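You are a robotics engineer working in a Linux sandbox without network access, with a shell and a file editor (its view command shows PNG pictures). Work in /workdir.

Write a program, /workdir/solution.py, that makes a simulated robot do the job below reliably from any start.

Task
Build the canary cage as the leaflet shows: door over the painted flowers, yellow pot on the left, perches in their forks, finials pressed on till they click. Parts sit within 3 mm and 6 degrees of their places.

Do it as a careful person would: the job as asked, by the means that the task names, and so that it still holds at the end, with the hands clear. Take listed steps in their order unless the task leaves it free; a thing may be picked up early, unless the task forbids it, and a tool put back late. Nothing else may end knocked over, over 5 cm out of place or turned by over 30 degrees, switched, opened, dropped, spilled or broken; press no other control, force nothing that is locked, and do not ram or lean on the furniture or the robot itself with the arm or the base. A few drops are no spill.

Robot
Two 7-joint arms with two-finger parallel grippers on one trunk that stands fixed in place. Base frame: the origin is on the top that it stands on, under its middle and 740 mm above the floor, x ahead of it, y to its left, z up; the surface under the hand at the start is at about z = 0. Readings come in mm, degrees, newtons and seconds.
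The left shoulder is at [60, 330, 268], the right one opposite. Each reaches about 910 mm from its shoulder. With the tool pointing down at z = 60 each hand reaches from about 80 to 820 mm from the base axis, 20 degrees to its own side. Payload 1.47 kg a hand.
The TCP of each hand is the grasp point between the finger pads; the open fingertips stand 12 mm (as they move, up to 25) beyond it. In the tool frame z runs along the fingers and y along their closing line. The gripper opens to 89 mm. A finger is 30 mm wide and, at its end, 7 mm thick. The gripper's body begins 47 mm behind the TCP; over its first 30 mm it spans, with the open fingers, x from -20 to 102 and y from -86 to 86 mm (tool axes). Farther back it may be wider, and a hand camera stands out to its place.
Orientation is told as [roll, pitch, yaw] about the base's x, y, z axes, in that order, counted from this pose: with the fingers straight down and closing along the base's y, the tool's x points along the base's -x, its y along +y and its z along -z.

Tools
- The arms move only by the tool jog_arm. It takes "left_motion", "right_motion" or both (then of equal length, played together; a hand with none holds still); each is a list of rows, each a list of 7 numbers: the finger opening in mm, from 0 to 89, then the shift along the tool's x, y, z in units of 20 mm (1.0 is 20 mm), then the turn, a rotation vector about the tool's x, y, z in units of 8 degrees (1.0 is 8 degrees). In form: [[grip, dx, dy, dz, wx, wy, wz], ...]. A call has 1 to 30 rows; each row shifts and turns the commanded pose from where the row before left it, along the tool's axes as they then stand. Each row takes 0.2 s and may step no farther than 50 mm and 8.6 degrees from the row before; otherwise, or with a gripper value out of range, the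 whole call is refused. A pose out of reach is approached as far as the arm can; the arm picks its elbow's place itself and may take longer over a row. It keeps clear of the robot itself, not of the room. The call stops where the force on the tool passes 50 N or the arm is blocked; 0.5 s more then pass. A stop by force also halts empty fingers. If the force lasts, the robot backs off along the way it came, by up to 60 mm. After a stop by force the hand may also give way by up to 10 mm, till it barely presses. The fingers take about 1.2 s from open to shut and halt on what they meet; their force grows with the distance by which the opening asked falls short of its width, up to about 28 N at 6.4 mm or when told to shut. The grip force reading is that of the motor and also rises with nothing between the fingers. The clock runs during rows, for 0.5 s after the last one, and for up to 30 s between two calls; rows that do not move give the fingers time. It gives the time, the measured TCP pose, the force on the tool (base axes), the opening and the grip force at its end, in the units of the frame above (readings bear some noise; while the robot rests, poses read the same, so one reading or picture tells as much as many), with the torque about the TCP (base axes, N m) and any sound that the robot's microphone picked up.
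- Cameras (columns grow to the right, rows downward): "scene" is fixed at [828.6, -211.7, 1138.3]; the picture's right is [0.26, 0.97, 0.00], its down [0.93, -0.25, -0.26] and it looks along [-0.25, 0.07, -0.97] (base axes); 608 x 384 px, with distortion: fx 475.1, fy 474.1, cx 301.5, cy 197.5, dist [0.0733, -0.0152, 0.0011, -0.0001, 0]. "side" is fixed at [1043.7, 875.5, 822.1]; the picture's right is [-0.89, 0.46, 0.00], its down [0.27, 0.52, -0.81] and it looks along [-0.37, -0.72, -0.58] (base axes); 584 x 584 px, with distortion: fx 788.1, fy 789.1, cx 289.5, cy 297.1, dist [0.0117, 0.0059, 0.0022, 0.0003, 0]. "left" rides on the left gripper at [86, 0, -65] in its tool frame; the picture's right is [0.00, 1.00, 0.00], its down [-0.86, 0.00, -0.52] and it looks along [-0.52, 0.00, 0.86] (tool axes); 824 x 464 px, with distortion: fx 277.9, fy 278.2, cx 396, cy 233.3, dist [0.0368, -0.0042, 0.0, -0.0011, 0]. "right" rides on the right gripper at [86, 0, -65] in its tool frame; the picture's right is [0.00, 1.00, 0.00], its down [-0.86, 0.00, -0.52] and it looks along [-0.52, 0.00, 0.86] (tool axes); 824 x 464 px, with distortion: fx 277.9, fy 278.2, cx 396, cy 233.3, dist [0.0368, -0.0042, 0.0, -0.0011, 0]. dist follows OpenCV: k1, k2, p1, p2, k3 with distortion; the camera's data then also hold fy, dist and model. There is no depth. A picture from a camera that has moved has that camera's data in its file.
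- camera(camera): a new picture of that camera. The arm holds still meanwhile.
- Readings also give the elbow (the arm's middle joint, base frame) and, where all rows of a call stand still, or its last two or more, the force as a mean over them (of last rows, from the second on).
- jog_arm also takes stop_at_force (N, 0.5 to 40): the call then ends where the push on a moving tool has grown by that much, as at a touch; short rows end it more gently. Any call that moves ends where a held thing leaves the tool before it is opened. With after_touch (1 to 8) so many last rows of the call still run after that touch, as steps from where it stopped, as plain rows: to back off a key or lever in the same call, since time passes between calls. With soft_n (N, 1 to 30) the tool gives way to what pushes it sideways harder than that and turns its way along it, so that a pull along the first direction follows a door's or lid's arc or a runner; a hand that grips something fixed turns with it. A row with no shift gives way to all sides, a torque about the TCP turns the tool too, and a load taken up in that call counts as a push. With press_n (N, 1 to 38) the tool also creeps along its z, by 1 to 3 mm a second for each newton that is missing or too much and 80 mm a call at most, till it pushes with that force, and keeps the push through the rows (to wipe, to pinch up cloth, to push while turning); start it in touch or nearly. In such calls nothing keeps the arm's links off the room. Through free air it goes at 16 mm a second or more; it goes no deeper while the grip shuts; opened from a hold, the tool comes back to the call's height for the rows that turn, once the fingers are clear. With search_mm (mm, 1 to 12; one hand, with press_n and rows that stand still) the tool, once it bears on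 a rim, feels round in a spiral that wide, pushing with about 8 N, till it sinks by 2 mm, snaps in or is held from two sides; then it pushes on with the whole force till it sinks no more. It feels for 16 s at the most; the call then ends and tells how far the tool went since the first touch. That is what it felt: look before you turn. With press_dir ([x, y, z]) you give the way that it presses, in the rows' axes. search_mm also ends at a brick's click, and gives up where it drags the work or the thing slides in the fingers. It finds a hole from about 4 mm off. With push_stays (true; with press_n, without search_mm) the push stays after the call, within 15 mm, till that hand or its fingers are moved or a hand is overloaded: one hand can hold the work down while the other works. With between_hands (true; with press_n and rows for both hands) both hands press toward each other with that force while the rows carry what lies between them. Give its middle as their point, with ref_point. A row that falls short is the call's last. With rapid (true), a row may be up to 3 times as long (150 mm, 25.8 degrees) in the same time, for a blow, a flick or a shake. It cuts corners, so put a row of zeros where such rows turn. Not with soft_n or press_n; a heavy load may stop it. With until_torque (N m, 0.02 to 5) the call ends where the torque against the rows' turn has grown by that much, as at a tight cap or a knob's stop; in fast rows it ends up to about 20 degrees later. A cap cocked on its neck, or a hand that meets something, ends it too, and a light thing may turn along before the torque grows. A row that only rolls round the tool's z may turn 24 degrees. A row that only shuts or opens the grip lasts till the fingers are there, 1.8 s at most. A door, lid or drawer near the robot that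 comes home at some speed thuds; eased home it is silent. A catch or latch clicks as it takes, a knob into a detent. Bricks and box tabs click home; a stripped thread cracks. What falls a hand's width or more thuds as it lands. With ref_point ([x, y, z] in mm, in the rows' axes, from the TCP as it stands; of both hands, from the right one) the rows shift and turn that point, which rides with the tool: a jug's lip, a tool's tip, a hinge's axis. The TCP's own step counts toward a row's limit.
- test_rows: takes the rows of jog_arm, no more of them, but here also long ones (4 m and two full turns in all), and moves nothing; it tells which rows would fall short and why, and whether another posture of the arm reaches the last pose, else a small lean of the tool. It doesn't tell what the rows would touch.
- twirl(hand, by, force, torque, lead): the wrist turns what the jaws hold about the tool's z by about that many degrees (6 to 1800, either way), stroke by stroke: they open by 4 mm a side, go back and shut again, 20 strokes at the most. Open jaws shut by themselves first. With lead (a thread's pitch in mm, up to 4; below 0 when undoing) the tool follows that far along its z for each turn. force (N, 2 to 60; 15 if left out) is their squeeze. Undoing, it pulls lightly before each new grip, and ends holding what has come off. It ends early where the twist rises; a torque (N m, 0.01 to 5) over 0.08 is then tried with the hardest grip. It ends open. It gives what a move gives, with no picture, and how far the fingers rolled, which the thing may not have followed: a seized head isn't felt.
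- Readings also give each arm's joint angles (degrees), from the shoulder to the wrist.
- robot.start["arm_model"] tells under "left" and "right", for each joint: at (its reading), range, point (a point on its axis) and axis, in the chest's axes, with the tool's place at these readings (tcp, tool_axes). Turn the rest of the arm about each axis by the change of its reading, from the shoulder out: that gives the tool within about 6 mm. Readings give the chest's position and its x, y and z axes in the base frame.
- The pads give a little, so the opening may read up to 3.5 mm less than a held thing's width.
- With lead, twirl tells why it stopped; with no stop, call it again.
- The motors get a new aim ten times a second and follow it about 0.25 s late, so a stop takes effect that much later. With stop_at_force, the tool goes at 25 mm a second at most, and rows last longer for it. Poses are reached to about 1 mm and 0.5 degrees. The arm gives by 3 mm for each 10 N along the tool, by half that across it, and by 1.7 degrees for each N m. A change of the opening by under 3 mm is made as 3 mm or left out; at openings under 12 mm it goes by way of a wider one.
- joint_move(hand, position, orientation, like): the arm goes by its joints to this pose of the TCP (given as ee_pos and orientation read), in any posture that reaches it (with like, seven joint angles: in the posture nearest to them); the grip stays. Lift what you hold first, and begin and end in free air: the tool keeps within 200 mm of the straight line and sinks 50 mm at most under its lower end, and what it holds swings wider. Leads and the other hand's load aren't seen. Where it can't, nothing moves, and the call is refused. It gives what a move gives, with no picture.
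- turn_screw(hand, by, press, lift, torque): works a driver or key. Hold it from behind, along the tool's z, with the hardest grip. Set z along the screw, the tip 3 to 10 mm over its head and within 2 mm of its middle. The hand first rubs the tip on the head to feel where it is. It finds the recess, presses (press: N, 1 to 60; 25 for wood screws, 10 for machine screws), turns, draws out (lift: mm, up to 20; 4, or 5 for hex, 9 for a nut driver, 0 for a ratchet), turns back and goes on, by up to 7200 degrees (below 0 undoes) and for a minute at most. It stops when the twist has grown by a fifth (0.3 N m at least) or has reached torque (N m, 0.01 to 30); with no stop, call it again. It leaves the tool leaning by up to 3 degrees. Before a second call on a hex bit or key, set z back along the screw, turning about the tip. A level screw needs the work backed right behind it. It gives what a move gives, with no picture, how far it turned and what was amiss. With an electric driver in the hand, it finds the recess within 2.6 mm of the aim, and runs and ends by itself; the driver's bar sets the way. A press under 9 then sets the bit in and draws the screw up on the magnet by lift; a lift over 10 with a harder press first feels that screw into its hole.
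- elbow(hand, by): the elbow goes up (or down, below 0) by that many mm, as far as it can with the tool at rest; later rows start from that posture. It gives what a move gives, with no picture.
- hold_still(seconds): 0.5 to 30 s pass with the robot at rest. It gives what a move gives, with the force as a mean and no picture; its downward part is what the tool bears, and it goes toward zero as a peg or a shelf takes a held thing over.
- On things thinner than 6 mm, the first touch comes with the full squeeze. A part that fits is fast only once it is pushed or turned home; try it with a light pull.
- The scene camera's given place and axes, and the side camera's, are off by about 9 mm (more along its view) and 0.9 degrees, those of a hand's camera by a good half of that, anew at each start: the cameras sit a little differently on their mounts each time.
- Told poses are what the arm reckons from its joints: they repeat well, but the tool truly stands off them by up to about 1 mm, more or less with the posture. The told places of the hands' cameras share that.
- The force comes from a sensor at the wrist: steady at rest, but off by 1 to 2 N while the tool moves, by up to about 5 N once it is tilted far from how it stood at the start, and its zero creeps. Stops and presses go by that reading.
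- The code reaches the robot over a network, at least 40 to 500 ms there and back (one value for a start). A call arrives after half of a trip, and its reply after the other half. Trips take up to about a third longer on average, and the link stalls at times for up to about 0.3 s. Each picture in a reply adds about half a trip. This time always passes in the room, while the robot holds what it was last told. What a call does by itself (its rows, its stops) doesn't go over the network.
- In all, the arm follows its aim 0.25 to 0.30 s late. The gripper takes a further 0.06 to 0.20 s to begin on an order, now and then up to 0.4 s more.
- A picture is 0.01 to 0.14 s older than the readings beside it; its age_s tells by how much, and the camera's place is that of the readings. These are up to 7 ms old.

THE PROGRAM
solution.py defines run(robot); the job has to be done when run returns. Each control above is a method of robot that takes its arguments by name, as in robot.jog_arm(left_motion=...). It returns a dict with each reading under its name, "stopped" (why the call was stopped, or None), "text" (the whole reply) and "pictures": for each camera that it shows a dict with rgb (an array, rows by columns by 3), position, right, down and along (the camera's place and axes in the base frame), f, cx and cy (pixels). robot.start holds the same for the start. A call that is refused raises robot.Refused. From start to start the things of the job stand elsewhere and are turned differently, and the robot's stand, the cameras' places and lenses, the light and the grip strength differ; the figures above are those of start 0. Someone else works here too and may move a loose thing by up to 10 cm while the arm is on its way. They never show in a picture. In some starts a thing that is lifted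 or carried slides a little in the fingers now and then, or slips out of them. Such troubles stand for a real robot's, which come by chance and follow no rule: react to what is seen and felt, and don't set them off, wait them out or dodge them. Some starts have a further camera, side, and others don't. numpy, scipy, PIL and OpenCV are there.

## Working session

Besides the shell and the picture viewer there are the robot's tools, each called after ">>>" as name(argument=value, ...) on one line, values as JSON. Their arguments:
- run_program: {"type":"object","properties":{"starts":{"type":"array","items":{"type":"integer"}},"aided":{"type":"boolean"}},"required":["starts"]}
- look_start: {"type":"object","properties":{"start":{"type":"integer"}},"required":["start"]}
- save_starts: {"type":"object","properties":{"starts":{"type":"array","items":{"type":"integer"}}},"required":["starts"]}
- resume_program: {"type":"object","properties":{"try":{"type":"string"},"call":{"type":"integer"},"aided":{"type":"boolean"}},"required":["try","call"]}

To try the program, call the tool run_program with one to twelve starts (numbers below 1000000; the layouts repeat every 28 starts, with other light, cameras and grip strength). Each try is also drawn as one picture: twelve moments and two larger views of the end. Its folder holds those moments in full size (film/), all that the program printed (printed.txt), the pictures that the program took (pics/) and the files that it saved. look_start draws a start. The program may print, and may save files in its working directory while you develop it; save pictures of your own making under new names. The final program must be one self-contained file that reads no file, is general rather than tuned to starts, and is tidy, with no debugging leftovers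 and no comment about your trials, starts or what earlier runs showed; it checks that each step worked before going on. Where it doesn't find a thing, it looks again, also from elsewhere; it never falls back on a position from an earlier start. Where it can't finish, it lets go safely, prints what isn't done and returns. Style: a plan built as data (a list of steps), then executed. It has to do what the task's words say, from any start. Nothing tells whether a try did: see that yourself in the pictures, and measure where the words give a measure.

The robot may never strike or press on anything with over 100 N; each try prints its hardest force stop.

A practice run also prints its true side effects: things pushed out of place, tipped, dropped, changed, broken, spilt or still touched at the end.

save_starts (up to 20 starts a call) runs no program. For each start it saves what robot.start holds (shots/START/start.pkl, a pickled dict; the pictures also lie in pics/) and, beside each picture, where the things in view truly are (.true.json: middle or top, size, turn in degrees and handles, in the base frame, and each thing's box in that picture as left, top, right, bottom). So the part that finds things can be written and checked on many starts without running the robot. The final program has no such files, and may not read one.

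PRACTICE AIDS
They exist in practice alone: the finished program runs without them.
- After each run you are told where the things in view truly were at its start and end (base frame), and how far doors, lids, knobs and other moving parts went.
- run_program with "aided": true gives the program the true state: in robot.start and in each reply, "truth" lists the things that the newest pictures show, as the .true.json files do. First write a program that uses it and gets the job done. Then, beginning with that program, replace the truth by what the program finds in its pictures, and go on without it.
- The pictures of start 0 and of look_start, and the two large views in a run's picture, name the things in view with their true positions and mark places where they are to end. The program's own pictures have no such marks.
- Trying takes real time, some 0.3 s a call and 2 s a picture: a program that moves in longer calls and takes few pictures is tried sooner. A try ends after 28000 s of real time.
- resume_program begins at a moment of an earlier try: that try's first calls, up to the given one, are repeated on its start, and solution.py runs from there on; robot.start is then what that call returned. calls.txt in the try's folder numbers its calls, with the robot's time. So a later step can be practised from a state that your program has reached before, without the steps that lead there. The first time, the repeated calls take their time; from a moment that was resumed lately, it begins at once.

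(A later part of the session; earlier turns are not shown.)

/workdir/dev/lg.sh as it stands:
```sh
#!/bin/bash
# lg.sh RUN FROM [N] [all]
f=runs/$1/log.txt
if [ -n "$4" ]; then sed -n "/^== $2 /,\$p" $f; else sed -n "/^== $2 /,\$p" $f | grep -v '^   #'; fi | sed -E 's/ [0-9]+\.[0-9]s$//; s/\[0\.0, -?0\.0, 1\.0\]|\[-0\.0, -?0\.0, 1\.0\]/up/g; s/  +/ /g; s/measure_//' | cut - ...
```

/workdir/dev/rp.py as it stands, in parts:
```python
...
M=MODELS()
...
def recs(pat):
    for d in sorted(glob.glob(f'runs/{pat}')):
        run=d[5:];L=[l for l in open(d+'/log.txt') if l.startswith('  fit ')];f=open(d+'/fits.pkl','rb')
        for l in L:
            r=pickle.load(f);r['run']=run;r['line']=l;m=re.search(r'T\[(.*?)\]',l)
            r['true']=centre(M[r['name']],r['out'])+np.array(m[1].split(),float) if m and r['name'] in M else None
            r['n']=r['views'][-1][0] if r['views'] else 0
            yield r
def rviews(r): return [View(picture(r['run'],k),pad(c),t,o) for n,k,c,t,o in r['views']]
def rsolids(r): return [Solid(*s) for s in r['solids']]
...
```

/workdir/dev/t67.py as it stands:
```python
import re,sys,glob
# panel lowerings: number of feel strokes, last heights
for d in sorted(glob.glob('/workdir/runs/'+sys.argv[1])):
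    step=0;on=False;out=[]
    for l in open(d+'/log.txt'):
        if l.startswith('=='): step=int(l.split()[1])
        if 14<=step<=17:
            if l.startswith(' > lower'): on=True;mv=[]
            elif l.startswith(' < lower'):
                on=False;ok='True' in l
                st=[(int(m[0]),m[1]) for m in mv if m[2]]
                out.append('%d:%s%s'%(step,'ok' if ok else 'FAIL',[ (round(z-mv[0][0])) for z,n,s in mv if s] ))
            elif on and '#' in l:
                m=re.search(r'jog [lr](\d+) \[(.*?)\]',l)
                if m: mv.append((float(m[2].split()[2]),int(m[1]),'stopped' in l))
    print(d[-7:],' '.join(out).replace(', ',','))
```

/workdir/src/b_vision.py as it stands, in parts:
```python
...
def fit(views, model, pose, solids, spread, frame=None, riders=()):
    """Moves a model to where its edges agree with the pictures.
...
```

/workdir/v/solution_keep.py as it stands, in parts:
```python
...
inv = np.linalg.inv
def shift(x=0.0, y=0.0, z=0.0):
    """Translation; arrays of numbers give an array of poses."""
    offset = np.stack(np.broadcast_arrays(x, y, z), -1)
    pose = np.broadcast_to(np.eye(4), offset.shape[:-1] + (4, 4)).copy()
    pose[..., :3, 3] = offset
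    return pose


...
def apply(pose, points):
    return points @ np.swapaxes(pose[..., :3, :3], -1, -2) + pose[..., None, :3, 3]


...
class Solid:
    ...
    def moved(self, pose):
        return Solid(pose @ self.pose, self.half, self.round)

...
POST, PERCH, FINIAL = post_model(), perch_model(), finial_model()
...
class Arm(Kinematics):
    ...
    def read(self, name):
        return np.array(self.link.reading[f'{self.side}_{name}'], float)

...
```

View /workdir/v/a.png

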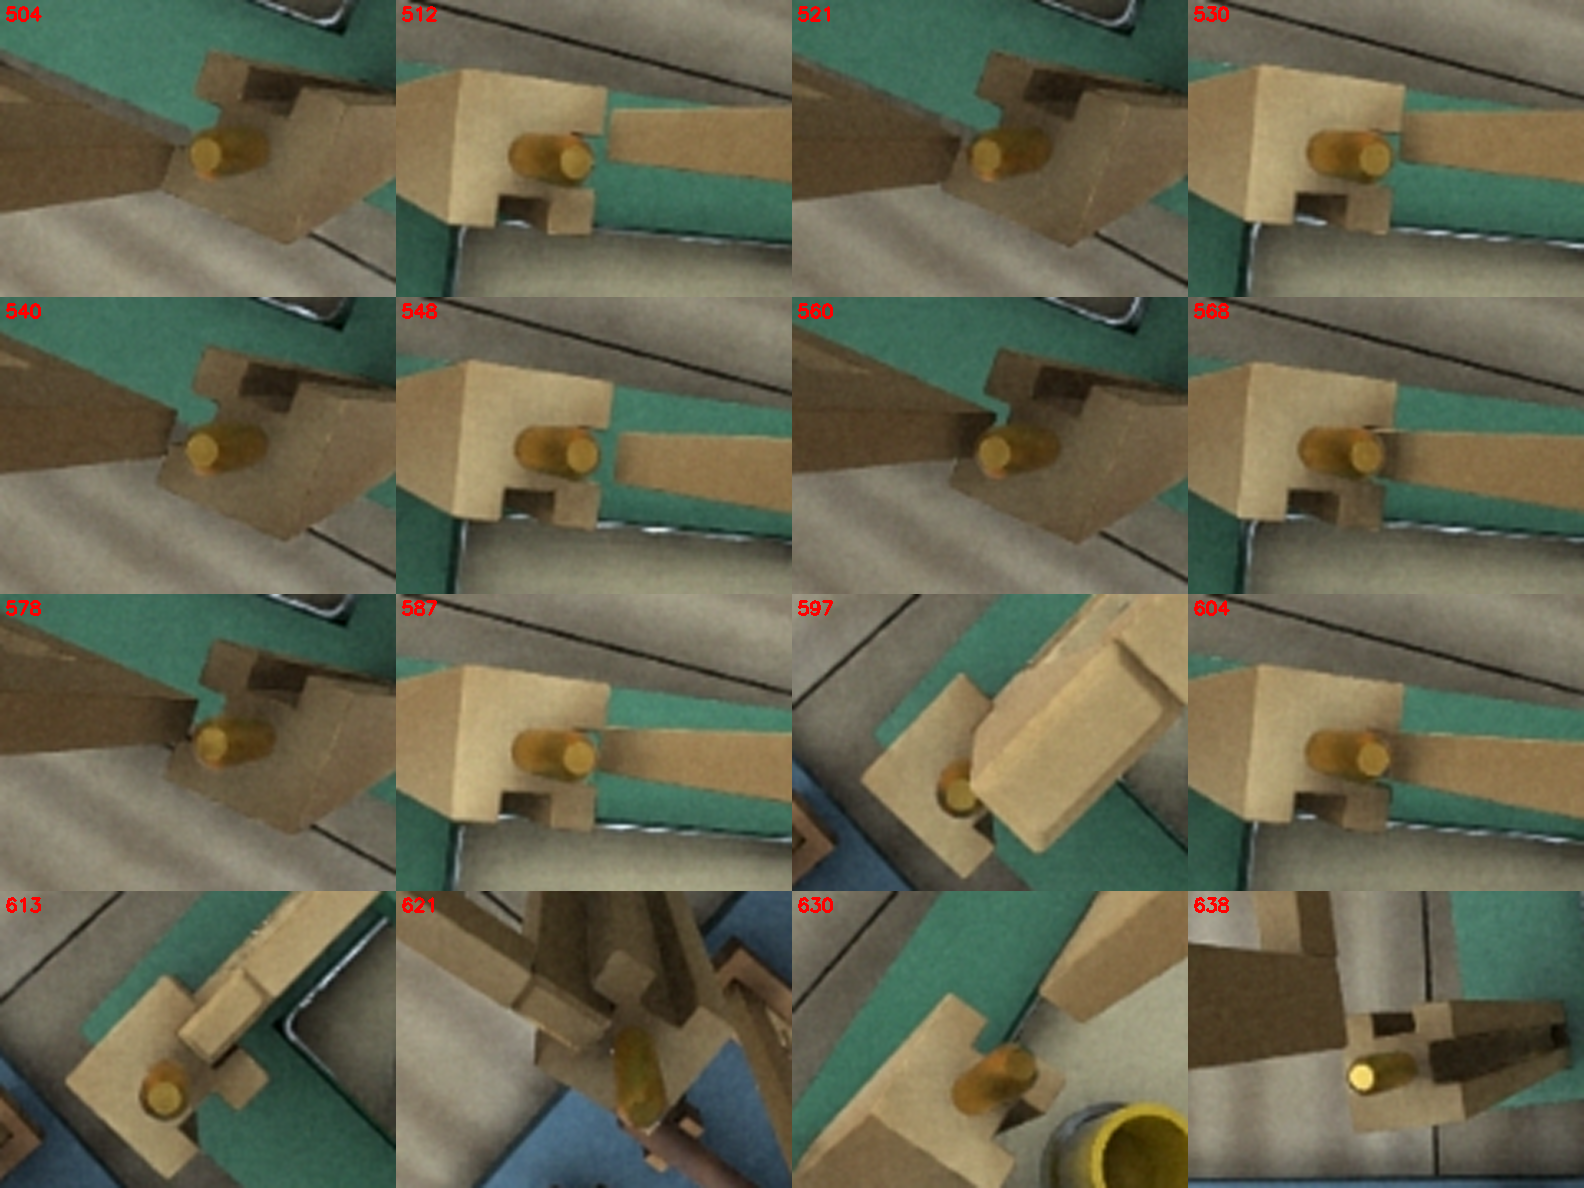

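```bash
cd /workdir; W=150 dev/lg.sh 034_start56 16 400 all | grep -n "lower\|#\|look_across\|measure" | grep -v " joi " | cut -c1-150 | sed -n 1,110p
```

```text
7: #476 t784 jog r1 [471.8 130.5 201.6] w20.1 F[0.5 0.2 0.5] j3=2 
8: #477 t787 jog r10 [472.6 139.6 155.9] w20.1 F[0.7 0. 0.5] j3=3 {'stop_at_force': 6.0} 
9: #478 t788 jog r5 [472.2 140.4 147. ] w20.1 F[0.5 0. 0.5] j3=3 {'stop_at_force': 6.0} 
11: #481 t792 jog r3 [472.4 140.3 147.3] w5.6 F[0.7 0. 0.7] j3=3 
12: #482 t793 jog r4 [472.8 140.5 177.4] w5.6 F[ 0.8 -0.1 0.1] j3=3 
15: #483 t795 jog r7 [472.4 140.4 377.9] w5.6 F[ 0.6 -0.2 0.5] j3=4 
17: #485 t798 jog r1 [ 664.6 -193. 364.7] w5.6 F[ 0.4 -0.1 0.2] j3=1 
20: > look_across
23: fit look_across<aim base pics[491] sup 0.74 n176 d[-0.3 2.5 -0.4 0. 0. -0.3] -> (564.2 -169.6 -0.4|4.3|up) 0.3s 
24: fit look_across<g end pics[491] sup 0.59 n170 d[-0.2 1.1 -0.2 -0.1 -0.7 1.3] -> (669.3 -195.5 232.3|93.4|[-0.03, 0.02, 1.0]) 0.1s 
25: fit look_across<g end pics[491] sup 0.59 n170 d[-0.2 1.1 -0.2 -0.1 -0.7 1.3] -> (669.3 -195.5 232.3|93.4|[-0.03, 0.02, 1.0]) 0.1s 
26: fit look_across<g end pics[491] sup 0.59 n170 d[-4.1 1. -0.5 -0.1 -0.7 1.3] -> (669.4 -195.5 232.3|93.4|[-0.03, 0.02, 1.0]) 0.2s 
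29: #494 t815 jog r7 [ 672.4 -191.3 334.1] w5.6 F[ 0.6 0. -0.1] j3=1 {'stop_at_force': 4.5} 
32: #497 t819 jog r7 [ 669. -161.5 333.5] w5.6 F[ 0.5 -0.1 -0.1] j3=2 {'stop_at_force': 4.5} 
34: > lower
35: #498 t820 jog r6 [ 670. -172.3 315.8] w5.6 F[ 0.5 0.2 -0.1] j3=3 {'stop_at_force': 6.0} 
36: #499 t823 jog r11 [ 670.2 -172.5 305.5] w5.6 F[0.4 0.2 0.2] j3=3 {'stop_at_force': 3.0} 
37: #500 t824 jog r1 [ 670.4 -174. 304.6] w5.6 F[0.2 0.4 0.4] j3=3 {'stop_at_force': 6.0} 
38: #501 t826 jog r12 [ 670. -170.3 304.6] w5.6 F[0.3 0.3 2. ] j3=2 {'stop_at_force': 3.0} stopped in row 7 (right hand): the force on the tool change
39: #502 t827 jog r1 [ 669.9 -173.5 303.7] w5.6 F[ 0.2 1.1 -0.3] j3=3 {'stop_at_force': 6.0} 
40: #503 t829 jog r12 [ 669.9 -171.2 304.4] w5.6 F[0.4 0.9 2. ] j3=2 {'stop_at_force': 3.0} stopped in row 6 (right hand): the force on the tool chang
41: #504 t830 jog r1 [ 669. -173.8 303.5] w5.6 F[ 0.4 0.8 -0.1] j3=3 {'stop_at_force': 6.0} 
42: #505 t831 jog r12 [ 669.6 -172.6 303.4] w5.6 F[0.1 0.4 0.6] j3=3 {'stop_at_force': 3.0} stopped in row 4 (right hand): the force on the tool chang
43: #506 t832 jog r1 [ 669.5 -175. 305.3] w5.6 F[0.2 0.6 0.4] j3=3 {'stop_at_force': 6.0} 
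44: #507 t834 jog r12 [ 669.5 -170.3 304.7] w5.6 F[0. 1. 2.4] j3=2 {'stop_at_force': 3.0} stopped in row 9 (right hand): the force on the tool changed
45: #508 t835 jog r2 [ 670.7 -175.7 303.1] w5.6 F[ 0.6 1.5 -0.2] j3=3 {'stop_at_force': 6.0} 
46: #509 t837 jog r12 [ 669.9 -171.7 303.7] w5.6 F[0.3 0.4 2.7] j3=3 {'stop_at_force': 3.0} stopped in row 7 (right hand): the force on the tool chang
47: #510 t838 jog r2 [ 669.5 -176.1 303.1] w5.6 F[ 0.1 1.3 -0.3] j3=3 {'stop_at_force': 6.0} 
48: #511 t840 jog r12 [ 669. -171.9 304. ] w5.6 F[0.2 0.9 2.6] j3=3 {'stop_at_force': 3.0} stopped in row 7 (right hand): the force on the tool change
49: #512 t841 jog r1 [ 671.8 -174.7 303.8] w5.6 F[0.4 0.1 0.2] j3=3 {'stop_at_force': 6.0} 
50: #513 t844 jog r12 [ 671.5 -170.2 303.4] w5.6 F[ 0. -0.2 2.6] j3=3 {'stop_at_force': 3.0} stopped in row 8 (right hand): the force on the tool chan
51: #514 t844 jog r2 [ 668.2 -174.6 303.2] w5.6 F[0.3 0.4 0.2] j3=3 {'stop_at_force': 6.0} 
52: #515 t846 jog r12 [ 668.2 -170.8 303.7] w5.6 F[ 0.1 -0.1 2.6] j3=3 {'stop_at_force': 3.0} stopped in row 7 (right hand): the force on the tool cha
53: #516 t848 jog r2 [ 669.6 -177.1 303.6] w5.6 F[ 0.1 1.4 -0.4] j3=3 {'stop_at_force': 6.0} 
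54: #517 t850 jog r12 [ 669.7 -173.1 303.3] w5.6 F[0. 1. 2.2] j3=3 {'stop_at_force': 3.0} stopped in row 7 (right hand): the force on the tool changed
55: < lower False
56: #518 t851 jog r5 [ 668.9 -162.4 331.7] w5.6 F[0.3 0. 0.1] j3=3 
58: #519 t852 jog r3 [ 645.1 -169.2 370. ] w5.6 F[ 0.4 -0.1 -0.1] j3=3 
60: #521 t854 jog r1 [ 659.3 -194.5 365.1] w5.6 F[ 0.4 -0.2 0.4] j3=3 
63: > look_across
66: fit look_across<aim base pics[527] sup 0.76 n184 d[-0.9 2.3 -0.1 0. 0.1 -0.3] -> (563.8 -169.6 -0.1|4.3|up) 0.3s 
67: fit look_across<g end pics[527] sup 0.58 n175 d[ 0.4 1.6 -0.4 0.2 1.7 1. ] -> (659.9 -191.4 231.1|92.4|[0.01, -0.03, 1.0]) 0.1s 
68: fit look_across<g end pics[527] sup 0.57 n175 d[ 0.4 1.7 -0.4 0.3 1.7 1. ] -> (659.9 -191.4 231.1|92.4|[0.01, -0.03, 1.0]) 0.2s 
69: fit look_across<g end pics[527] sup 0.58 n177 d[-7.4 1.5 -4.2 0.2 1.6 1.2] -> (659.9 -191.4 231.1|92.3|[0.01, -0.02, 1.0]) 0.2s 
72: #530 t871 jog r7 [ 671.8 -191.1 334.3] w5.6 F[ 0.2 -0.2 0.3] j3=3 {'stop_at_force': 4.5} 
75: #533 t875 jog r7 [ 670.3 -161.7 334.1] w5.6 F[0.3 0.1 0.3] j3=3 {'stop_at_force': 4.5} 
77: > lower
78: #534 t877 jog r6 [ 669.6 -172.6 317.2] w5.6 F[0.3 0. 0.4] j3=5 {'stop_at_force': 6.0} 
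79: #535 t880 jog r10 [ 670.2 -173.4 306.7] w5.6 F[0.6 0.2 0.2] j3=5 {'stop_at_force': 3.0} 
80: #536 t880 jog r1 [ 670.7 -174.2 305.7] w5.6 F[0.3 0.1 0.5] j3=4 {'stop_at_force': 6.0} 
81: #537 t883 jog r12 [ 669.4 -168.5 305.4] w5.6 F[0.1 0.2 2.9] j3=4 {'stop_at_force': 3.0} stopped in row 9 (right hand): the force on the tool chang
82: #538 t884 jog r2 [ 671. -174.1 303.7] w5.6 F[0. 1.1 0. ] j3=4 {'stop_at_force': 6.0} 
83: #539 t886 jog r12 [ 670.7 -170.6 304.4] w5.6 F[0.4 0.5 3. ] j3=4 {'stop_at_force': 3.0} stopped in row 6 (right hand): the force on the tool chang
84: #540 t886 jog r1 [ 669.7 -174.2 303.4] w5.6 F[ 0.2 1.2 -0.2] j3=5 {'stop_at_force': 6.0} 
85: #541 t888 jog r12 [ 668.4 -171.2 304.2] w5.6 F[0.5 1. 1.9] j3=4 {'stop_at_force': 3.0} stopped in row 7 (right hand): the force on the tool change
86: #542 t889 jog r2 [ 670.5 -175.3 304.8] w5.6 F[-0.1 1.6 0.2] j3=5 {'stop_at_force': 6.0} 
87: #543 t892 jog r12 [ 670.9 -170.7 304.6] w5.6 F[0. 1. 2.8] j3=4 {'stop_at_force': 3.0} stopped in row 7 (right hand): the force on the tool changed
88: #544 t892 jog r2 [ 670.5 -175.6 304.1] w5.6 F[0.2 0.6 0.1] j3=5 {'stop_at_force': 6.0} 
89: #545 t894 jog r12 [ 670.5 -171.4 303.7] w5.6 F[0.1 0.1 2.1] j3=4 {'stop_at_force': 3.0} stopped in row 7 (right hand): the force on the tool chang
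90: #546 t896 jog r2 [ 669.3 -175.2 304.9] w5.6 F[0.3 0.7 0.3] j3=5 {'stop_at_force': 6.0} 
91: #547 t898 jog r12 [ 669.2 -170.9 304.3] w5.6 F[0. 0.6 1.9] j3=4 {'stop_at_force': 3.0} stopped in row 8 (right hand): the force on the tool change
92: #548 t899 jog r1 [ 671. -174.1 304.3] w5.6 F[0.3 0.1 0.1] j3=5 {'stop_at_force': 6.0} 
93: #549 t901 jog r12 [ 670.5 -169.8 304.4] w5.6 F[0.2 0. 2.9] j3=4 {'stop_at_force': 3.0} stopped in row 8 (right hand): the force on the tool change
94: #550 t902 jog r2 [ 668.5 -174.1 304.3] w5.6 F[0. 0. 0.2] j3=5 {'stop_at_force': 6.0} 
95: #551 t904 jog r12 [ 668.9 -169. 304.4] w5.6 F[0. 0.3 2.2] j3=5 {'stop_at_force': 3.0} stopped in row 8 (right hand): the force on the tool changed
96: #552 t905 jog r2 [ 669.4 -176.5 304.1] w5.6 F[-0.3 2. -0.1] j3=5 {'stop_at_force': 6.0} 
97: #553 t907 jog r12 [ 668.8 -172.5 303.4] w5.6 F[0.4 1. 1.9] j3=5 {'stop_at_force': 3.0} stopped in row 8 (right hand): the force on the tool change
98: < lower False
99: #554 t909 jog r5 [ 669.5 -162.1 332.9] w5.6 F[0.2 0.1 0.1] j3=4 
101: #555 t910 jog r3 [ 646.5 -167.8 371. ] w5.6 F[0.5 0. 0.3] j3=4 
103: #557 t912 jog r1 [ 644.6 -163.4 364.4] w5.6 F[ 0.4 -0.1 0.3] j3=-0 
106: > look_across
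109: fit look_across<aim base pics[563] sup 0.76 n215 d[ 0.4 2.9 -0.3 -0.1 -0.2 -0.6] -> (564.6 -169.2 -0.3|4.1|up) 0.4s 
110: fit look_across<g end pics[563] sup 0.56 n169 d[0.2 1.2 0. 0.8 1.6 1.2] -> (645.6 -160.0 231.7|92.8|[-0.0, -0.03, 1.0]) 0.2s 
111: fit look_across<g end pics[563] sup 0.56 n169 d[ 0.2 1.1 -0. 0.8 1.7 1.2] -> (645.5 -159.9 231.8|92.8|[-0.0, -0.03, 1.0]) 0.2s 
112: fit look_across<g end pics[563] sup 0.55 n170 d[-7.8 0.9 -3.8 0.9 1.6 1.1] -> (645.5 -159.9 231.8|92.9|[-0.0, -0.03, 1.0]) 0.2s 
115: #566 t929 jog r7 [ 644. -162.6 334.3] w5.6 F[0.4 0.1 0.3] j3=-0 {'stop_at_force': 4.5} 
118: #569 t933 jog r6 [ 669.2 -161.5 334.3] w5.6 F[0.2 0.7 0.5] j3=-0 {'stop_at_force': 4.5} 
120: > lower
121: #570 t935 jog r6 [ 670.2 -172.2 316.9] w5.6 F[0.2 0.1 0.5] j3=1 {'stop_at_force': 6.0} 
122: #571 t938 jog r11 [ 670.3 -172.2 306.7] w5.6 F[0.1 0.2 0.4] j3=1 {'stop_at_force': 3.0} 
123: #572 t938 jog r1 [ 670.3 -173.7 305.7] w5.6 F[ 0.3 -0.2 0. ] j3=1 {'stop_at_force': 6.0} 
124: #573 t941 jog r12 [ 670. -167.6 305.4] w5.6 F[0.2 0.1 2.5] j3=1 {'stop_at_force': 3.0} stopped in row 9 (right hand): the force on the tool chang
125: #574 t942 jog r2 [ 670.1 -173.8 304.4] w5.6 F[0. 1.4 0.2] j3=1 {'stop_at_force': 6.0} 
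126: #575 t944 jog r12 [ 669.9 -169.6 304.7] w5.6 F[0. 0.4 2.9] j3=1 {'stop_at_force': 3.0} stopped in row 6 (right hand): the force on the tool chang
127: #576 t945 jog r2 [ 669.4 -174.5 304.2] w5.6 F[0.1 1.4 0.2] j3=1 {'stop_at_force': 6.0} 
128: #577 t947 jog r12 [ 669.5 -170.5 304.3] w5.6 F[0. 0.7 2.9] j3=1 {'stop_at_force': 3.0} stopped in row 7 (right hand): the force on the tool chang
129: #578 t948 jog r2 [ 669.8 -175.3 304. ] w5.6 F[0.2 1.8 0.2] j3=1 {'stop_at_force': 6.0} 
130: #579 t950 jog r12 [ 669.4 -172.2 303.9] w5.6 F[0.3 1.3 2. ] j3=1 {'stop_at_force': 3.0} stopped in row 7 (right hand): the force on the tool chan
131: #580 t951 jog r1 [ 670.9 -175.1 305.5] w5.6 F[0.1 0.9 0.4] j3=1 {'stop_at_force': 6.0} 
132: #581 t953 jog r12 [ 670.5 -169.1 304.8] w5.6 F[ 0.4 -0.1 2.7] j3=1 {'stop_at_force': 3.0} stopped in row 8 (right hand): the force on the tool ch
133: #582 t954 jog r2 [ 669.5 -175.7 303.5] w5.6 F[0. 0.3 0.3] j3=2 {'stop_at_force': 6.0} 
134: #583 t956 jog r12 [ 669.2 -170.5 303.9] w5.6 F[ 0.2 -0.4 2.9] j3=1 {'stop_at_force': 3.0} stopped in row 8 (right hand): the force on the tool ch
135: #584 t958 jog r2 [ 671.3 -174.1 304.1] w5.6 F[0.3 0.2 0.3] j3=2 {'stop_at_force': 6.0} 
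136: #585 t960 jog r12 [ 670.5 -163.9 299.3] w5.6 F[ 0. -0.1 0.2] j3=1 {'stop_at_force': 3.0} 
137: #586 t961 jog r1 [ 670.8 -162.5 297.1] w5.6 F[0.4 0.1 0.4] j3=1 
138: #587 t965 jog r15 [ 670.7 -162.9 237.1] w5.6 F[0.4 0. 0.7] j3=1 {'stop_at_force': 6.0} 
139: #588 t968 jog r17 [ 669.6 -162.7 187.4] w5.6 F[ 1.4 0.9 -4.1] j3=1 {'stop_at_force': 6.0} stopped in row 15 (right hand): the force on the tool c
140: #589 t971 jog r16 [ 670.7 -162.8 186.8] w5.6 F[ 0.6 0.4 -1.6] j3=1 {'stop_at_force': 6.0} stopped in row 8 (right hand): the force on the tool ch
141: < lower False
142: #590 t975 jog r19 [ 669. -162.2 335.5] w5.6 F[0.2 0.1 0.4] j3=3 
144: #591 t976 jog r3 [ 639.7 -170.6 375.9] w5.6 F[0.4 0.3 0.2] j3=3 
146: #593 t978 jog r1 [ 644.5 -162.8 364.7] w5.6 F[ 0. -0.2 0.9] j3=3 
149: > look_across
152: fit look_across<aim base pics[599] sup 0.79 n217 d[ 0.3 2. -0.7 -0. -0.1 -0.4] -> (564.9 -169.7 -0.7|4.2|up) 0.4s 
153: fit look_across<g end pics[599] sup 0.59 n168 d[-0.1 1.2 0.1 0.4 1.5 1.1] -> (645.3 -161.4 231.6|92.9|[0.0, -0.02, 1.0]) 0.2s 
154: fit look_across<g end pics[599] sup 0.60 n169 d[-0.1 1.2 0.1 0.4 1.4 1.1] -> (645.3 -161.4 231.7|92.9|[0.0, -0.02, 1.0]) 0.2s 
155: fit look_across<g end pics[599] sup 0.60 n169 d[-4.4 1.1 -3.8 0.4 1.4 1.1] -> (645.3 -161.4 231.7|92.9|[0.0, -0.02, 1.0]) 0.2s 
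158: #602 t994 jog r7 [ 645.1 -162.4 333.9] w5.6 F[0.2 0.1 0.4] j3=3 {'stop_at_force': 4.5} 
161: #605 t998 jog r5 [ 668.7 -161.6 334.5] w5.6 F[0.1 0.1 0. ] j3=3 {'stop_at_force': 4.5} 
```

```bash
cd /workdir; python dev/t67.py '034*'; python dev/t67.py '028*'; grep -m1 "stopped in row" runs/034_start56/log.txt
```

```text
start56 14:ok[] 15:ok[] 16:FAIL[-11,-11,-12,-11,-12,-12,-12,-12,-12] 16:FAIL[-12,-13,-13,-13,-14,-13,-13,-13,-14] 16:FAIL[-12,-12,-13,-13,-12,-13,-129,-130] 16:FAIL[-4,-4,-12,-12,-13,-12,-13,-14,-13,-13,-13] 16:FAIL[-3,-3,-3,-3,-3,-3,-4,-3,-4,-4,-5,-4,-4] 16:FAIL[-5,-4,-4,-5,-5,-4,-5,-4,-5,-4,-5,-4,-5] 16:FAIL[-3,-3,-3,-3,-3,-3,-3,-3,-3,-3,-3,-3,-3] 16:FAIL[-4,-4,-4,-5,-4,-4,-4,-4,-4,-4,-4,-4,-4]
start57 
start58 14:ok[] 15:ok[] 16:FAIL[-142] 16:FAIL[-8,-8,-8,-8,-8] 16:ok[] 17:ok[]
start62 14:ok[] 15:ok[] 16:FAIL[-11,-127,-130] 16:FAIL[-11,-129,-130] 16:ok[-10,-11,-11,-10,-11,-12,-12] 17:ok[]
start63 14:ok[] 15:ok[-150] 16:ok[] 17:ok[]
start64 14:FAIL[-5,-11,-13,-14,-13,-14,-23] 14:ok[] 15:ok[] 16:ok[-11,-148] 17:ok[-6,-5]
start67 14:ok[] 15:ok[-11,-148] 16:ok[-148] 17:FAIL[-12,-131,-131] 17:ok[-12,-148]
start68 14:ok[-150] 15:ok[-12,-150] 16:ok[] 17:ok[]
start69 14:ok[-6,-14] 15:ok[-12,-13] 16:ok[] 17:ok[-12]
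start70 14:ok[] 15:ok[-149] 16:ok[] 17:FAIL[-13,-25] 17:ok[-13]
start72 14:FAIL[-11,-12,-13,-15,-13,-26] 14:ok[-1,-1,-1,-15] 14:ok[-5,-5] 15:FAIL[-12,-128,-128] 15:FAIL[-12,-129,-133] 15:FAIL[-12,-128,-133] 15:ok[] 16:ok[-9,-10,-10,-10,-11,-146] 17:ok[]
start73 14:FAIL[-11,-128,-130] 14:FAIL[-6,-5,-12,-130,-132] 14:FAIL[-12,-127,-130] 14:FAIL[-6,-13,-128,-128] 14:FAIL[-4,-4,-4,-5,-4,-4,-4,-4,-4,-5,-4,-4,-5] 14:FAIL[-5,-4,-4,-4,-3,-5,-4,-5,-5,-5,-5,-5,-4] 14:FAIL[-6,-5,-6,-6,-5,-6,-6,-6,-6,-5,-6,-5,-5] 14:FAIL[-5,-5,-5,-5,-5,-5,-5,-5,-5,-6,-5,-5,-5]
start29 
start31 14:FAIL[-5,-5,-5,-12,-13,-12,-14,-14,-142] 14:FAIL[-4,-5,-4,-13,-12,-13] 14:ok[-4,-4] 15:ok[] 16:ok[-149] 17:FAIL[-14,-15,-14,-15,-15,-15,-142] 17:FAIL[-6,-5,-4,-13,-14,-14,-14,-14,-14,-15,-14,-15] 17:ok[-5,-6,-7,-7,-8,-8,-150]
start32 14:ok[] 15:ok[-149] 16:ok[-150] 17:ok[-12,-148]
start37 14:ok[-148] 15:ok[] 16:ok[] 17:ok[]
start38 14:ok[] 15:ok[-148] 16:ok[-10,-11,-11,-12,-146] 17:ok[-14]
start43 14:FAIL[-140] 14:FAIL[-5,-5,-6,-13,-13,-12,-14,-14] 14:FAIL[-6,-5,-5,-12,-12,-14,-13,-13,-14,-14,-15] 14:FAIL[-5,-5,-5,-14,-12,-138] 14:ok[-1,-15] 14:ok[-14] 15:ok[-148] 16:ok[] 17:ok[]
start46 14:ok[] 15:ok[-149] 16:ok[] 17:ok[]
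start47 14:ok[] 15:ok[] 16:ok[-149] 17:ok[]
start49 14:ok[] 15:ok[] 16:ok[-148] 17:ok[]
start50 14:ok[] 15:ok[] 16:FAIL[-12,-138] 16:ok[] 17:ok[-148]
start55 14:ok[] 15:ok[-149] 16:ok[-149] 17:FAIL[-4,-12,-13,-13,-13,-14,-13] 17:FAIL[-5,-12,-12,-12,-13,-14] 17:FAIL[-5,-13,-13,-13,-14,-142] 17:FAIL[-13,-13,-13,-14,-140] 17:FAIL[-4,-3,-3,-4,-4,-4,-4,-4,-4,-4,-4,-4,-4] 17:FAIL[-3,-3,-4,-3,-3,-4,-3,-3,-3,-4,-4,-4,-3] 17:ok[-2,-1,-2,-2,-2,-3,-3,-16] 17:FAIL[-4,-4,-4,-13,-12,-13,-14,-14,-15] 17:FAIL[-12,-13,-15,-14,-15,-15,-140] 17:FAIL[-14,-13,-15,-141] 17:FAIL[-13,-13,-15,-143] 17:FAIL[-4,-6,-4,-4,-4,-4,-4,-4,-4,-4,-4,-4,-4] 17:ok[-3,-4,-4,-6,-4,-6,-4] 17:FAIL[-3,-11,-13,-12,-14,-70,-76] 17:FAIL[-123,-124] 17:FAIL[-123,-123] 17:ok[-9,-8,-9,-9,-9,-9,-9,-9,-9] 17:ok[]
start61 14:ok[] 15:ok[-147] 16:ok[] 17:ok[]
   #101 t207 jog r8 [ 568.8 -219.3   58.8] w2.7 F[0.2 0.  0.6] j3=1 {'stop_at_force': 3.0} stopped in row 8 (right hand): the force on the tool changed by as much as was asked; the commanded pose now lies on the row's line, as far along as the tool got 
```

```bash
cd /workdir; cat dev/rp.py; sed -n 1,40p dev/t31.py; cat dev/lg.sh; W=170 dev/lg.sh 034_start56 16 34 all
```

```text
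import glob,os,json,pickle,re,sys
os.chdir('/workdir')
exec(''.join(open(f).read() for f in sorted(glob.glob('/workdir/src/*.py'))))
np.set_printoptions(precision=2,suppress=True,linewidth=200)
pad=lambda c:np.r_[c,0,0][:11]
def MODELS():
    return {'leaflet': leaflet_model(), 'base': base_model(), 'board': board_model(),'mat': mat_model(), 'roof': roof_model(), 'tray': tray_model(),'yellow pot': pot_model('yellow'), 'blue pot': pot_model('blue'),'post':POST,'back panel':LONG_PANEL,'end':END_PANEL,'perch':PERCH,'finial':FINIAL}
M=MODELS()
def picture(run,k):
    f=[f for f in sorted(glob.glob(f'runs/{run}/pics/*.png'),key=lambda f:int(os.path.basename(f).split('_')[0])) if '/000_' not in f][k-1];p=json.load(open(f[:-3]+'json'));p['rgb']=cv2.imread(f)[...,::-1].copy();return p
def centre(model,pose):
    P = np.vstack([apply(s.pose, grid(*[(-h, h) for h in s.half])) for s in model.solids]); return apply(pose, ((P.min(0) + P.max(0)) / 2)[None])[0]
def recs(pat):
    for d in sorted(glob.glob(f'runs/{pat}')):
        run=d[5:];L=[l for l in open(d+'/log.txt') if l.startswith('  fit ')];f=open(d+'/fits.pkl','rb')
        for l in L:
            r=pickle.load(f);r['run']=run;r['line']=l;m=re.search(r'T\[(.*?)\]',l)
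            r['true']=centre(M[r['name']],r['out'])+np.array(m[1].split(),float) if m and r['name'] in M else None
            r['n']=r['views'][-1][0] if r['views'] else 0
            yield r
def rviews(r): return [View(picture(r['run'],k),pad(c),t,o) for n,k,c,t,o in r['views']]
def rsolids(r): return [Solid(*s) for s in r['solids']]
def refit(r,model=None,views=None,**k):
    a=dict(pose=r['pose'],solids=rsolids(r),spread=r['spread'],frame=r['frame'],riders=[(M[n],l) for n,l in r['riders']]);a.update(k)
    return fit(views or rviews(r),model or M[r['name']],**a)
def draw(v,items,solids=(),z=2,crop=True):
    im=cv2.resize(v.picture['rgb'][...,::-1],None,fx=z,fy=z,interpolation=cv2.INTER_CUBIC);us=[]
    for m,p in items:
        E=Edges(v,m,p,list(solids)).scan(4);o,w=E.match(.6);us+=list(E.pixels)
        for u,ww in zip(E.pixels,w): cv2.circle(im,tuple(int(round(((a+.5)*z-.5)*8)) for a in u),8,(255,0,255) if ww>.4 else (0,255,255),-1,cv2.LINE_AA,3)
    if us and crop:
        lo=np.maximum(np.min(us,0)*z-70,0).astype(int);hi=(np.max(us,0)*z+70).astype(int);im=im[lo[1]:hi[1],lo[0]:hi[0]]
    return im
def show(ims,H=400,cols=3):
    ims=[cv2.resize(i,None,fx=min(H/i.shape[0],1500/cols/i.shape[1]),fy=min(H/i.shape[0],1500/cols/i.shape[1]),interpolation=cv2.INTER_AREA) for i in ims]
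    ims=[np.pad(i[:H],((0,max(0,H-i.shape[0])),(0,3),(0,0))) for i in ims]
    rows=[np.hstack(ims[k:k+cols]) for k in range(0,len(ims),cols)];W=max(r.shape[1] for r in rows)
    cv2.imwrite('/workdir/v/a.png',np.vstack([np.pad(r,((0,0),(0,W-r.shape[1]),(0,0))) for r in rows]))
# offline planner test from measured states
exec(open('/workdir/dev/rp.py').read())
class R:
    def __init__(s,st):s.start=st
def load(run,step=6):
    s=int(run.split('start')[1])%28
    b=Builder(R(pickle.load(open(f'shots/{s}/start.pkl','rb'))));st=pickle.load(open(f'runs/{run}/st/{step}.pkl','rb'))
    for n,(h,l,more) in st['parts'].items(): b.parts[n].holder,b.parts[n].local=b.parts.get(h),l
    for a,(c,o,_) in zip(b.arms,st['arms']): a.correction=pad(c)
    b.scene_correction=pad(st['scene'])
    return b
def desc(p): return '(%d %d %d|%s)'%(*p.middle,np.round(p.pose[:3,2],1).tolist()) if p.known else '?'
if __name__=='__main__' and sys.argv[0].endswith('t31.py'):
  only=os.environ.get('ONLY')
  for run in sys.argv[1:]:
    b=load(run);out=''
    if not only: print(run,*[n[:2]+desc(b.parts[n]) for n in ['yellow pot','blue pot',*FINIALS]])
    for text,act,args in make_plan(b):
        if act==b.draw_base_near:
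            way=b.way_for_base(*args);b.base.pose=shift(*way)@b.base.pose;out+=' way%s'%way[:2]
        if act!=b.fit_part: continue
        n,seat=args
        if only and n not in only: b.spare(n)[0].put(seat.pose,b.base);continue
        p=b.choose(n,seat);n=p.name
        if not p.known: out+=' '+n+'?';p.put(seat.pose,b.base);continue
        o=''
        for k in range(4):
            leg=plan_leg(b.arms,p,seat,b.board,b.obstacles(p))
            if leg is None:o+='X';break
            o+=leg.arm.side[0]+('%.0f'%leg.cost if leg.cost>6 and k==0 else '');p.put(leg.goal)
            if leg.seat.final:break
        p.put(seat.pose,b.base);out+=' '+n[:2]+n[-1]+':'+o if len(o)>1 or o=='X' else ''
    print('  ',run,out,flush=True)
#!/bin/bash
# lg.sh RUN FROM [N] [all]
f=runs/$1/log.txt
if [ -n "$4" ]; then sed -n "/^== $2 /,\$p" $f; else sed -n "/^== $2 /,\$p" $f | grep -v '^   #'; fi | sed -E 's/ [0-9]+\.[0-9]s$//; s/\[0\.0, -?0\.0, 1\.0\]|\[-0\.0, -?0\.0, 1\.0\]/up/g; s/  +/ /g; s/measure_//' | cut -c1-${W:-150} | head -${3:-40}
== 16 end panel fitted call 471 real 1186
 LEG end panel 2 right final c3.9 at[ 0.2 -0. 132.7] z[0.17, -0.0, -0.98] (474.1 140.9 14.6|92.4|up)>(668.5 -163.5 34.4|94.6|up)
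 > take
 #472 t780 joi r [494.6 -31.4 229.3] w20.1 F[0.8 0.3 0.2] j3=1 
 #473 t781 joi r [474.8 130.8 201.5] w20.1 F[0.3 0.5 0.1] j3=2 
 fit look_again<seize end pics[475] sup 0.71 n93 d[-0.4 -0.8 -0. -1. -0.2 0.2] -> (475.0 140.5 14.6|92.5|[-0.02, -0.0, 1.0]) 0.1s 
 #476 t784 jog r1 [471.8 130.5 201.6] w20.1 F[0.5 0.2 0.5] j3=2 
 #477 t787 jog r10 [472.6 139.6 155.9] w20.1 F[0.7 0. 0.5] j3=3 {'stop_at_force': 6.0} 
 #478 t788 jog r5 [472.2 140.4 147. ] w20.1 F[0.5 0. 0.5] j3=3 {'stop_at_force': 6.0} 
 fit look_again<seize end pics[480] sup 0.57 n104 d[-1.8 1.2 0.2 0.3 0.2 -0. ] -> (473.9 138.7 14.7|92.5|[-0.01, 0.0, 1.0]) 0.1s 
 #481 t792 jog r3 [472.4 140.3 147.3] w5.6 F[0.7 0. 0.7] j3=3 
 #482 t793 jog r4 [472.8 140.5 177.4] w5.6 F[ 0.8 -0.1 0.1] j3=3 
 > put
 > aim
 #483 t795 jog r7 [472.4 140.4 377.9] w5.6 F[ 0.6 -0.2 0.5] j3=4 
 #484 t797 joi r [ 658.9 -195.4 377.9] w5.6 F[0.6 0.2 0.2] j3=1 
 #485 t798 jog r1 [ 664.6 -193. 364.7] w5.6 F[ 0.4 -0.1 0.2] j3=1 
 fit load1<seen end pics[487] sup 0.45 n56 d[-0.1 -0.4 0. -1.7 -0.3 -0.4] -> (668.2 -195.6 232.6|94.9|[-0.03, 0.0, 1.0]) 0.1s 
 fit cage<aim base pics[487] sup 0.53 n483 d[ 0.6 -0.2 0.2 -0. -0.1 0. ] -> (564.5 -172.1 0.2|4.6|up) 0.5s 
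 > look_across
 #488 t802 joi l [553.5 295.7 429.8] w34.3 F[ 0.6 -1. -0.1] j3=1 
 #489 t805 joi l [ 524.3 -142.2 409.2] w34.3 F[-0.1 -0.6 0.1] j3=5 
 fit look_across<aim base pics[491] sup 0.74 n176 d[-0.3 2.5 -0.4 0. 0. -0.3] -> (564.2 -169.6 -0.4|4.3|up) 0.3s 
 fit look_across<g end pics[491] sup 0.59 n170 d[-0.2 1.1 -0.2 -0.1 -0.7 1.3] -> (669.3 -195.5 232.3|93.4|[-0.03, 0.02, 1.0]) 0.1s 
 fit look_across<g end pics[491] sup 0.59 n170 d[-0.2 1.1 -0.2 -0.1 -0.7 1.3] -> (669.3 -195.5 232.3|93.4|[-0.03, 0.02, 1.0]) 0.1s 
 fit look_across<g end pics[491] sup 0.59 n170 d[-4.1 1. -0.5 -0.1 -0.7 1.3] -> (669.4 -195.5 232.3|93.4|[-0.03, 0.02, 1.0]) 0.2s 
 #492 t810 joi l [553.6 300.2 429.3] w34.3 F[-0.3 -0.8 0. ] j3=-1 
 #493 t813 joi l [319.9 459.9 430.4] w34.3 F[ 0.4 -0.9 -0.5] j3=-1 
 #494 t815 jog r7 [ 672.4 -191.3 334.1] w5.6 F[ 0.6 0. -0.1] j3=1 {'stop_at_force': 4.5} 
 fit load1<seen end pics[496] sup 0.43 n59 d[ 0.1 0.2 -0.1 -0.1 0.1 -0.2] -> (672.4 -192.8 202.2|94.6|up) 0.1s 
 fit cage<aim base pics[496] sup 0.62 n422 d[-0.3 0.1 -0.2 -0. -0.1 0. ] -> (564.2 -171.9 -0.2|4.6|up) 0.4s 
 #497 t819 jog r7 [ 669. -161.5 333.5] w5.6 F[ 0.5 -0.1 -0.1] j3=2 {'stop_at_force': 4.5} 
 < aim True
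 > lower
```

```bash
cd /workdir; cat > dev/t70.py <<'E'
exec(open('/workdir/dev/rp.py').read())
def steps(run):
    return [(int(l.split('call')[1].split()[0]),int(l.split()[1])) for l in open(f'runs/{run}/log.txt') if l.startswith('==') and int(l.split()[1])<99]
for run in sys.argv[1:]:
    S=steps(run);cnt={}
    for r in recs(run):
        st=[s for n,s in S if n<r['n']][-1]
        if r['name']=='base' and 14<=st<=20 and len(r['views'])==1 and r['up'] in('aim','sits_right'):
            cnt[st]=cnt.get(st,0)+1
            if cnt[st]>int(os.environ.get('N',4)): continue
            v=rviews(r);out=''
            posts=[l for n,l in r['riders'] if n=='post']
            for i,l in enumerate(posts):
                p=r['out']@l;sol=rsolids(r)+[s.moved(r['out']) for s in M['base'].solids]+[s.moved(r['out']@k) for k in posts if k is not l for s in POST.solids]
                f=fit(v,POST,p,sol,(0.8,0.8,0.3,1.2,1.2,1.2),p@shift(z=12))
                top=apply(inv(r['out']),apply(np.array([p,f.pose]),np.array([[0,0,165.]]))[:,0])
                out+=' | %4d%4d: %5.1f %5.1f s%.2f n%3d'%(*np.sign(l[:2,3]),*(top[1]-top[0])[:2],f.support,f.count)
            print(run[-2:],st,r['n'],r['who'][:12].ljust(12),out,flush=True)
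E
python dev/t70.py 034_start56 034_start72 034_start73
```

```text
56 14 409 measure_cage  |   -1  -1:   0.3  -0.0 s0.77 n136 |    1   1:   0.1   0.1 s0.83 n 46 |   -1   1:  -0.2   0.7 s0.81 n 52 |    1  -1:  -0.0  -0.1 s0.76 n125
56 14 413 look_across   |   -1  -1:   0.5  -1.8 s0.59 n110 |    1   1:   0.0   0.0 s0.80 n 93 |   -1   1:  -0.1   0.2 s0.70 n 83 |    1  -1:   1.0  -3.0 s0.67 n112
56 14 418 measure_cage  |   -1  -1:   0.2  -0.1 s0.74 n141 |    1   1:   0.1   0.1 s0.81 n 38 |   -1   1:   0.1   0.3 s0.90 n 36 |    1  -1:  -0.1  -0.0 s0.76 n113
56 15 447 measure_cage  |   -1  -1:   0.2  -0.6 s0.75 n 55 |    1   1:  -0.1   0.1 s0.69 n116 |   -1   1:  -0.2   0.1 s0.81 n 52 |    1  -1:   0.1   0.0 s0.71 n140
56 15 452 look_across   |   -1  -1:   0.3  -0.0 s0.81 n 96 |    1   1:   0.1  -0.1 s0.77 n 93 |   -1   1:  -0.0   0.0 s0.74 n 60 |    1  -1:   0.2  -0.3 s0.59 n103
56 15 458 measure_cage  |   -1  -1:   0.3  -0.1 s0.67 n 53 |    1   1:  -0.1   0.0 s0.70 n112 |   -1   1:  -0.2   0.1 s0.81 n 53 |    1  -1:   0.1   0.1 s0.71 n142
56 16 487 measure_cage  |   -1  -1:  -0.1   0.2 s0.72 n116 |    1   1:  -0.1  -0.0 s0.74 n 58 |   -1   1:   0.0  -0.1 s0.49 n 97 |    1  -1:   1.3   3.5 s0.43 n 52
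56 16 491 look_across   |   -1  -1:   0.0   0.0 s0.00 n  0 |    1   1:   0.1   0.0 s0.73 n 65 |   -1   1:   0.0   0.0 s0.00 n  0 |    1  -1:  -0.0   0.0 s0.74 n111
56 16 496 measure_cage  |   -1  -1:  -0.0  -0.0 s0.70 n116 |    1   1:   0.1   0.0 s0.78 n 53 |   -1   1:   0.0  -0.0 s0.52 n101 |    1  -1:  -0.8   0.1 s0.45 n 43
56 16 523 measure_cage  |   -1  -1:   0.1   0.2 s0.70 n114 |    1   1:   0.0   0.0 s0.68 n 61 |   -1   1:  -0.1  -0.0 s0.48 n 93 |    1  -1:  -0.5   5.7 s0.71 n 12
72 14 498 measure_cage  |   -1   1:   0.1   0.1 s0.64 n 57 |    1   1:   0.3   0.2 s0.67 n 26 |    1  -1:  -0.0   0.3 s0.74 n138 |   -1  -1:  -0.2  -0.3 s0.84 n114
72 14 503 look_across   |   -1   1:   0.3   0.2 s0.66 n109 |    1   1:  -0.0   0.1 s0.75 n 83 |    1  -1:  -0.1  -1.5 s0.66 n112 |   -1  -1:  -0.2  -1.6 s0.61 n112
72 14 509 measure_cage  |   -1   1:   0.2   0.0 s0.67 n 61 |    1   1:   0.1   0.3 s0.81 n 18 |    1  -1:  -0.1   0.2 s0.76 n144 |   -1  -1:  -0.2  -0.2 s0.85 n119
72 14 534 measure_cage  |   -1   1:   0.3   0.1 s0.64 n 55 |    1   1:   0.2   0.4 s0.56 n 23 |    1  -1:   0.0   0.1 s0.72 n140 |   -1  -1:  -0.2  -0.3 s0.84 n121
72 15 651 measure_cage  |   -1   1:  -0.2   0.0 s0.83 n 50 |    1   1:   0.4   0.1 s0.63 n123 |    1  -1:   0.1   0.3 s0.76 n141 |   -1  -1:   0.3   0.1 s0.57 n 40
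72 15 656 look_across   |   -1   1:  -0.1  -0.0 s0.61 n 77 |    1   1:   0.4  -0.8 s0.56 n 63 |    1  -1:   0.6   1.0 s0.58 n104 |   -1  -1:   0.1  -0.0 s0.74 n 85
72 15 662 measure_cage  |   -1   1:  -0.3   0.0 s0.80 n 53 |    1   1:   0.6   0.1 s0.63 n121 |    1  -1:   0.1   0.1 s0.81 n146 |   -1  -1:   0.4   0.4 s0.66 n 56
72 15 679 measure_cage  |   -1   1:  -0.4   0.1 s0.80 n 51 |    1   1:   0.5   0.1 s0.71 n119 |    1  -1:  -0.1   0.3 s0.80 n140 |   -1  -1:  -0.0   0.2 s0.75 n 58
72 16 778 measure_cage  |   -1   1:   0.8  -0.3 s0.65 n101 |    1   1:   0.0  -0.6 s0.73 n107 |    1  -1:   0.0   0.1 s0.67 n 66 |   -1  -1:  -0.3  -0.2 s0.77 n 64
72 16 782 look_across   |   -1   1:   0.0   0.0 s0.00 n  0 |    1   1:  -0.1   0.1 s0.64 n 87 |    1  -1:   0.1   0.1 s0.69 n120 |   -1  -1:   0.0   0.0 s0.00 n  0
72 16 787 measure_cage  |   -1   1:   1.0  -0.2 s0.66 n 94 |    1   1:   0.0  -0.7 s0.55 n115 |    1  -1:   0.0   0.1 s0.63 n 89 |   -1  -1:  -0.3  -0.2 s0.70 n 87
72 17 828 measure_cage  |   -1   1:  -0.1   0.1 s0.64 n 87 |    1   1:   0.3   0.1 s0.49 n 84 |    1  -1:  -0.1   0.0 s0.88 n 44 |   -1  -1:   1.0  -1.8 s0.66 n 26
72 17 832 look_across   |   -1   1:   0.0   0.0 s0.00 n  0 |    1   1:   0.0   0.0 s0.00 n  0 |    1  -1:   0.0  -0.1 s0.77 n 72 |   -1  -1:   0.1  -0.1 s0.76 n 97
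72 17 837 measure_cage  |   -1   1:   0.1   0.0 s0.57 n100 |    1   1:   0.2   0.1 s0.56 n 96 |    1  -1:  -0.0  -0.0 s0.76 n 51 |   -1  -1:  -0.2  -0.7 s0.69 n 22
72 18 871 measure_cage  |   -1   1:   0.0  -0.0 s0.62 n109 |    1   1:  -1.5  -0.3 s0.69 n 36 |    1  -1:   1.5  -1.3 s0.72 n 94 |   -1  -1:  -0.4  -0.2 s0.64 n 92
72 18 915 find_again    |   -1   1:  -2.8   1.7 s0.57 n 51 |    1   1:  -0.6   2.0 s0.64 n 46 |    1  -1:  -0.6  -0.5 s0.66 n 40 |   -1  -1:  -5.5  -0.5 s0.47 n 60
72 18 915 find_again    |   -1   1:  -2.6   1.4 s0.55 n 50 |    1   1:  -0.4   2.0 s0.62 n 44 |    1  -1:  -0.3  -0.5 s0.69 n 40 |   -1  -1:  -5.7   6.6 s0.41 n 62
72 18 915 find_again    |   -1   1:   2.0   0.6 s0.14 n 75 |    1   1:   5.0  -0.9 s0.43 n 37 |    1  -1:  -4.5   2.8 s0.14 n 55 |   -1  -1:  -5.3  -2.0 s0.20 n 80
72 19 979 measure_cage  |   -1   1:  -0.5   0.0 s0.69 n 28 |    1   1:   0.1   0.1 s0.62 n108 |    1  -1:  -0.1  -0.2 s0.73 n107 |   -1  -1:  -1.6  -0.0 s0.64 n103
72 20 1016 measure_cage  |   -1   1:  -0.1   0.1 s0.71 n 69 |    1   1:   0.1  -0.0 s0.64 n 38 |    1  -1:   0.0   0.0 s0.00 n  0 |   -1  -1:   0.0   0.0 s0.00 n  0
73 14 436 measure_cage  |   -1  -1:   0.1   0.1 s0.82 n140 |   -1   1:   0.6   9.9 s0.22 n 63 |    1   1:  -0.1   0.1 s0.73 n 46 |    1  -1:   0.2  -0.3 s0.75 n129
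73 14 441 look_across   |   -1  -1:   0.0   0.0 s0.00 n  0 |   -1   1:   0.0  -0.0 s0.79 n105 |    1   1:  -0.0   0.0 s0.72 n 82 |    1  -1:   0.0   0.0 s0.00 n  0
73 14 447 measure_cage  |   -1  -1:   0.1   0.1 s0.86 n143 |   -1   1:   0.7   3.7 s0.20 n 12 |    1   1:  -6.0   0.2 s0.40 n 42 |    1  -1:   0.2  -0.3 s0.74 n111
73 14 450 measure_cage  |   -1  -1:  -0.1  -0.0 s0.85 n141 |   -1   1:   0.0  -0.4 s0.56 n 28 |    1   1:   0.1   0.3 s0.75 n 32 |    1  -1:  -0.0  -0.4 s0.74 n 88
```

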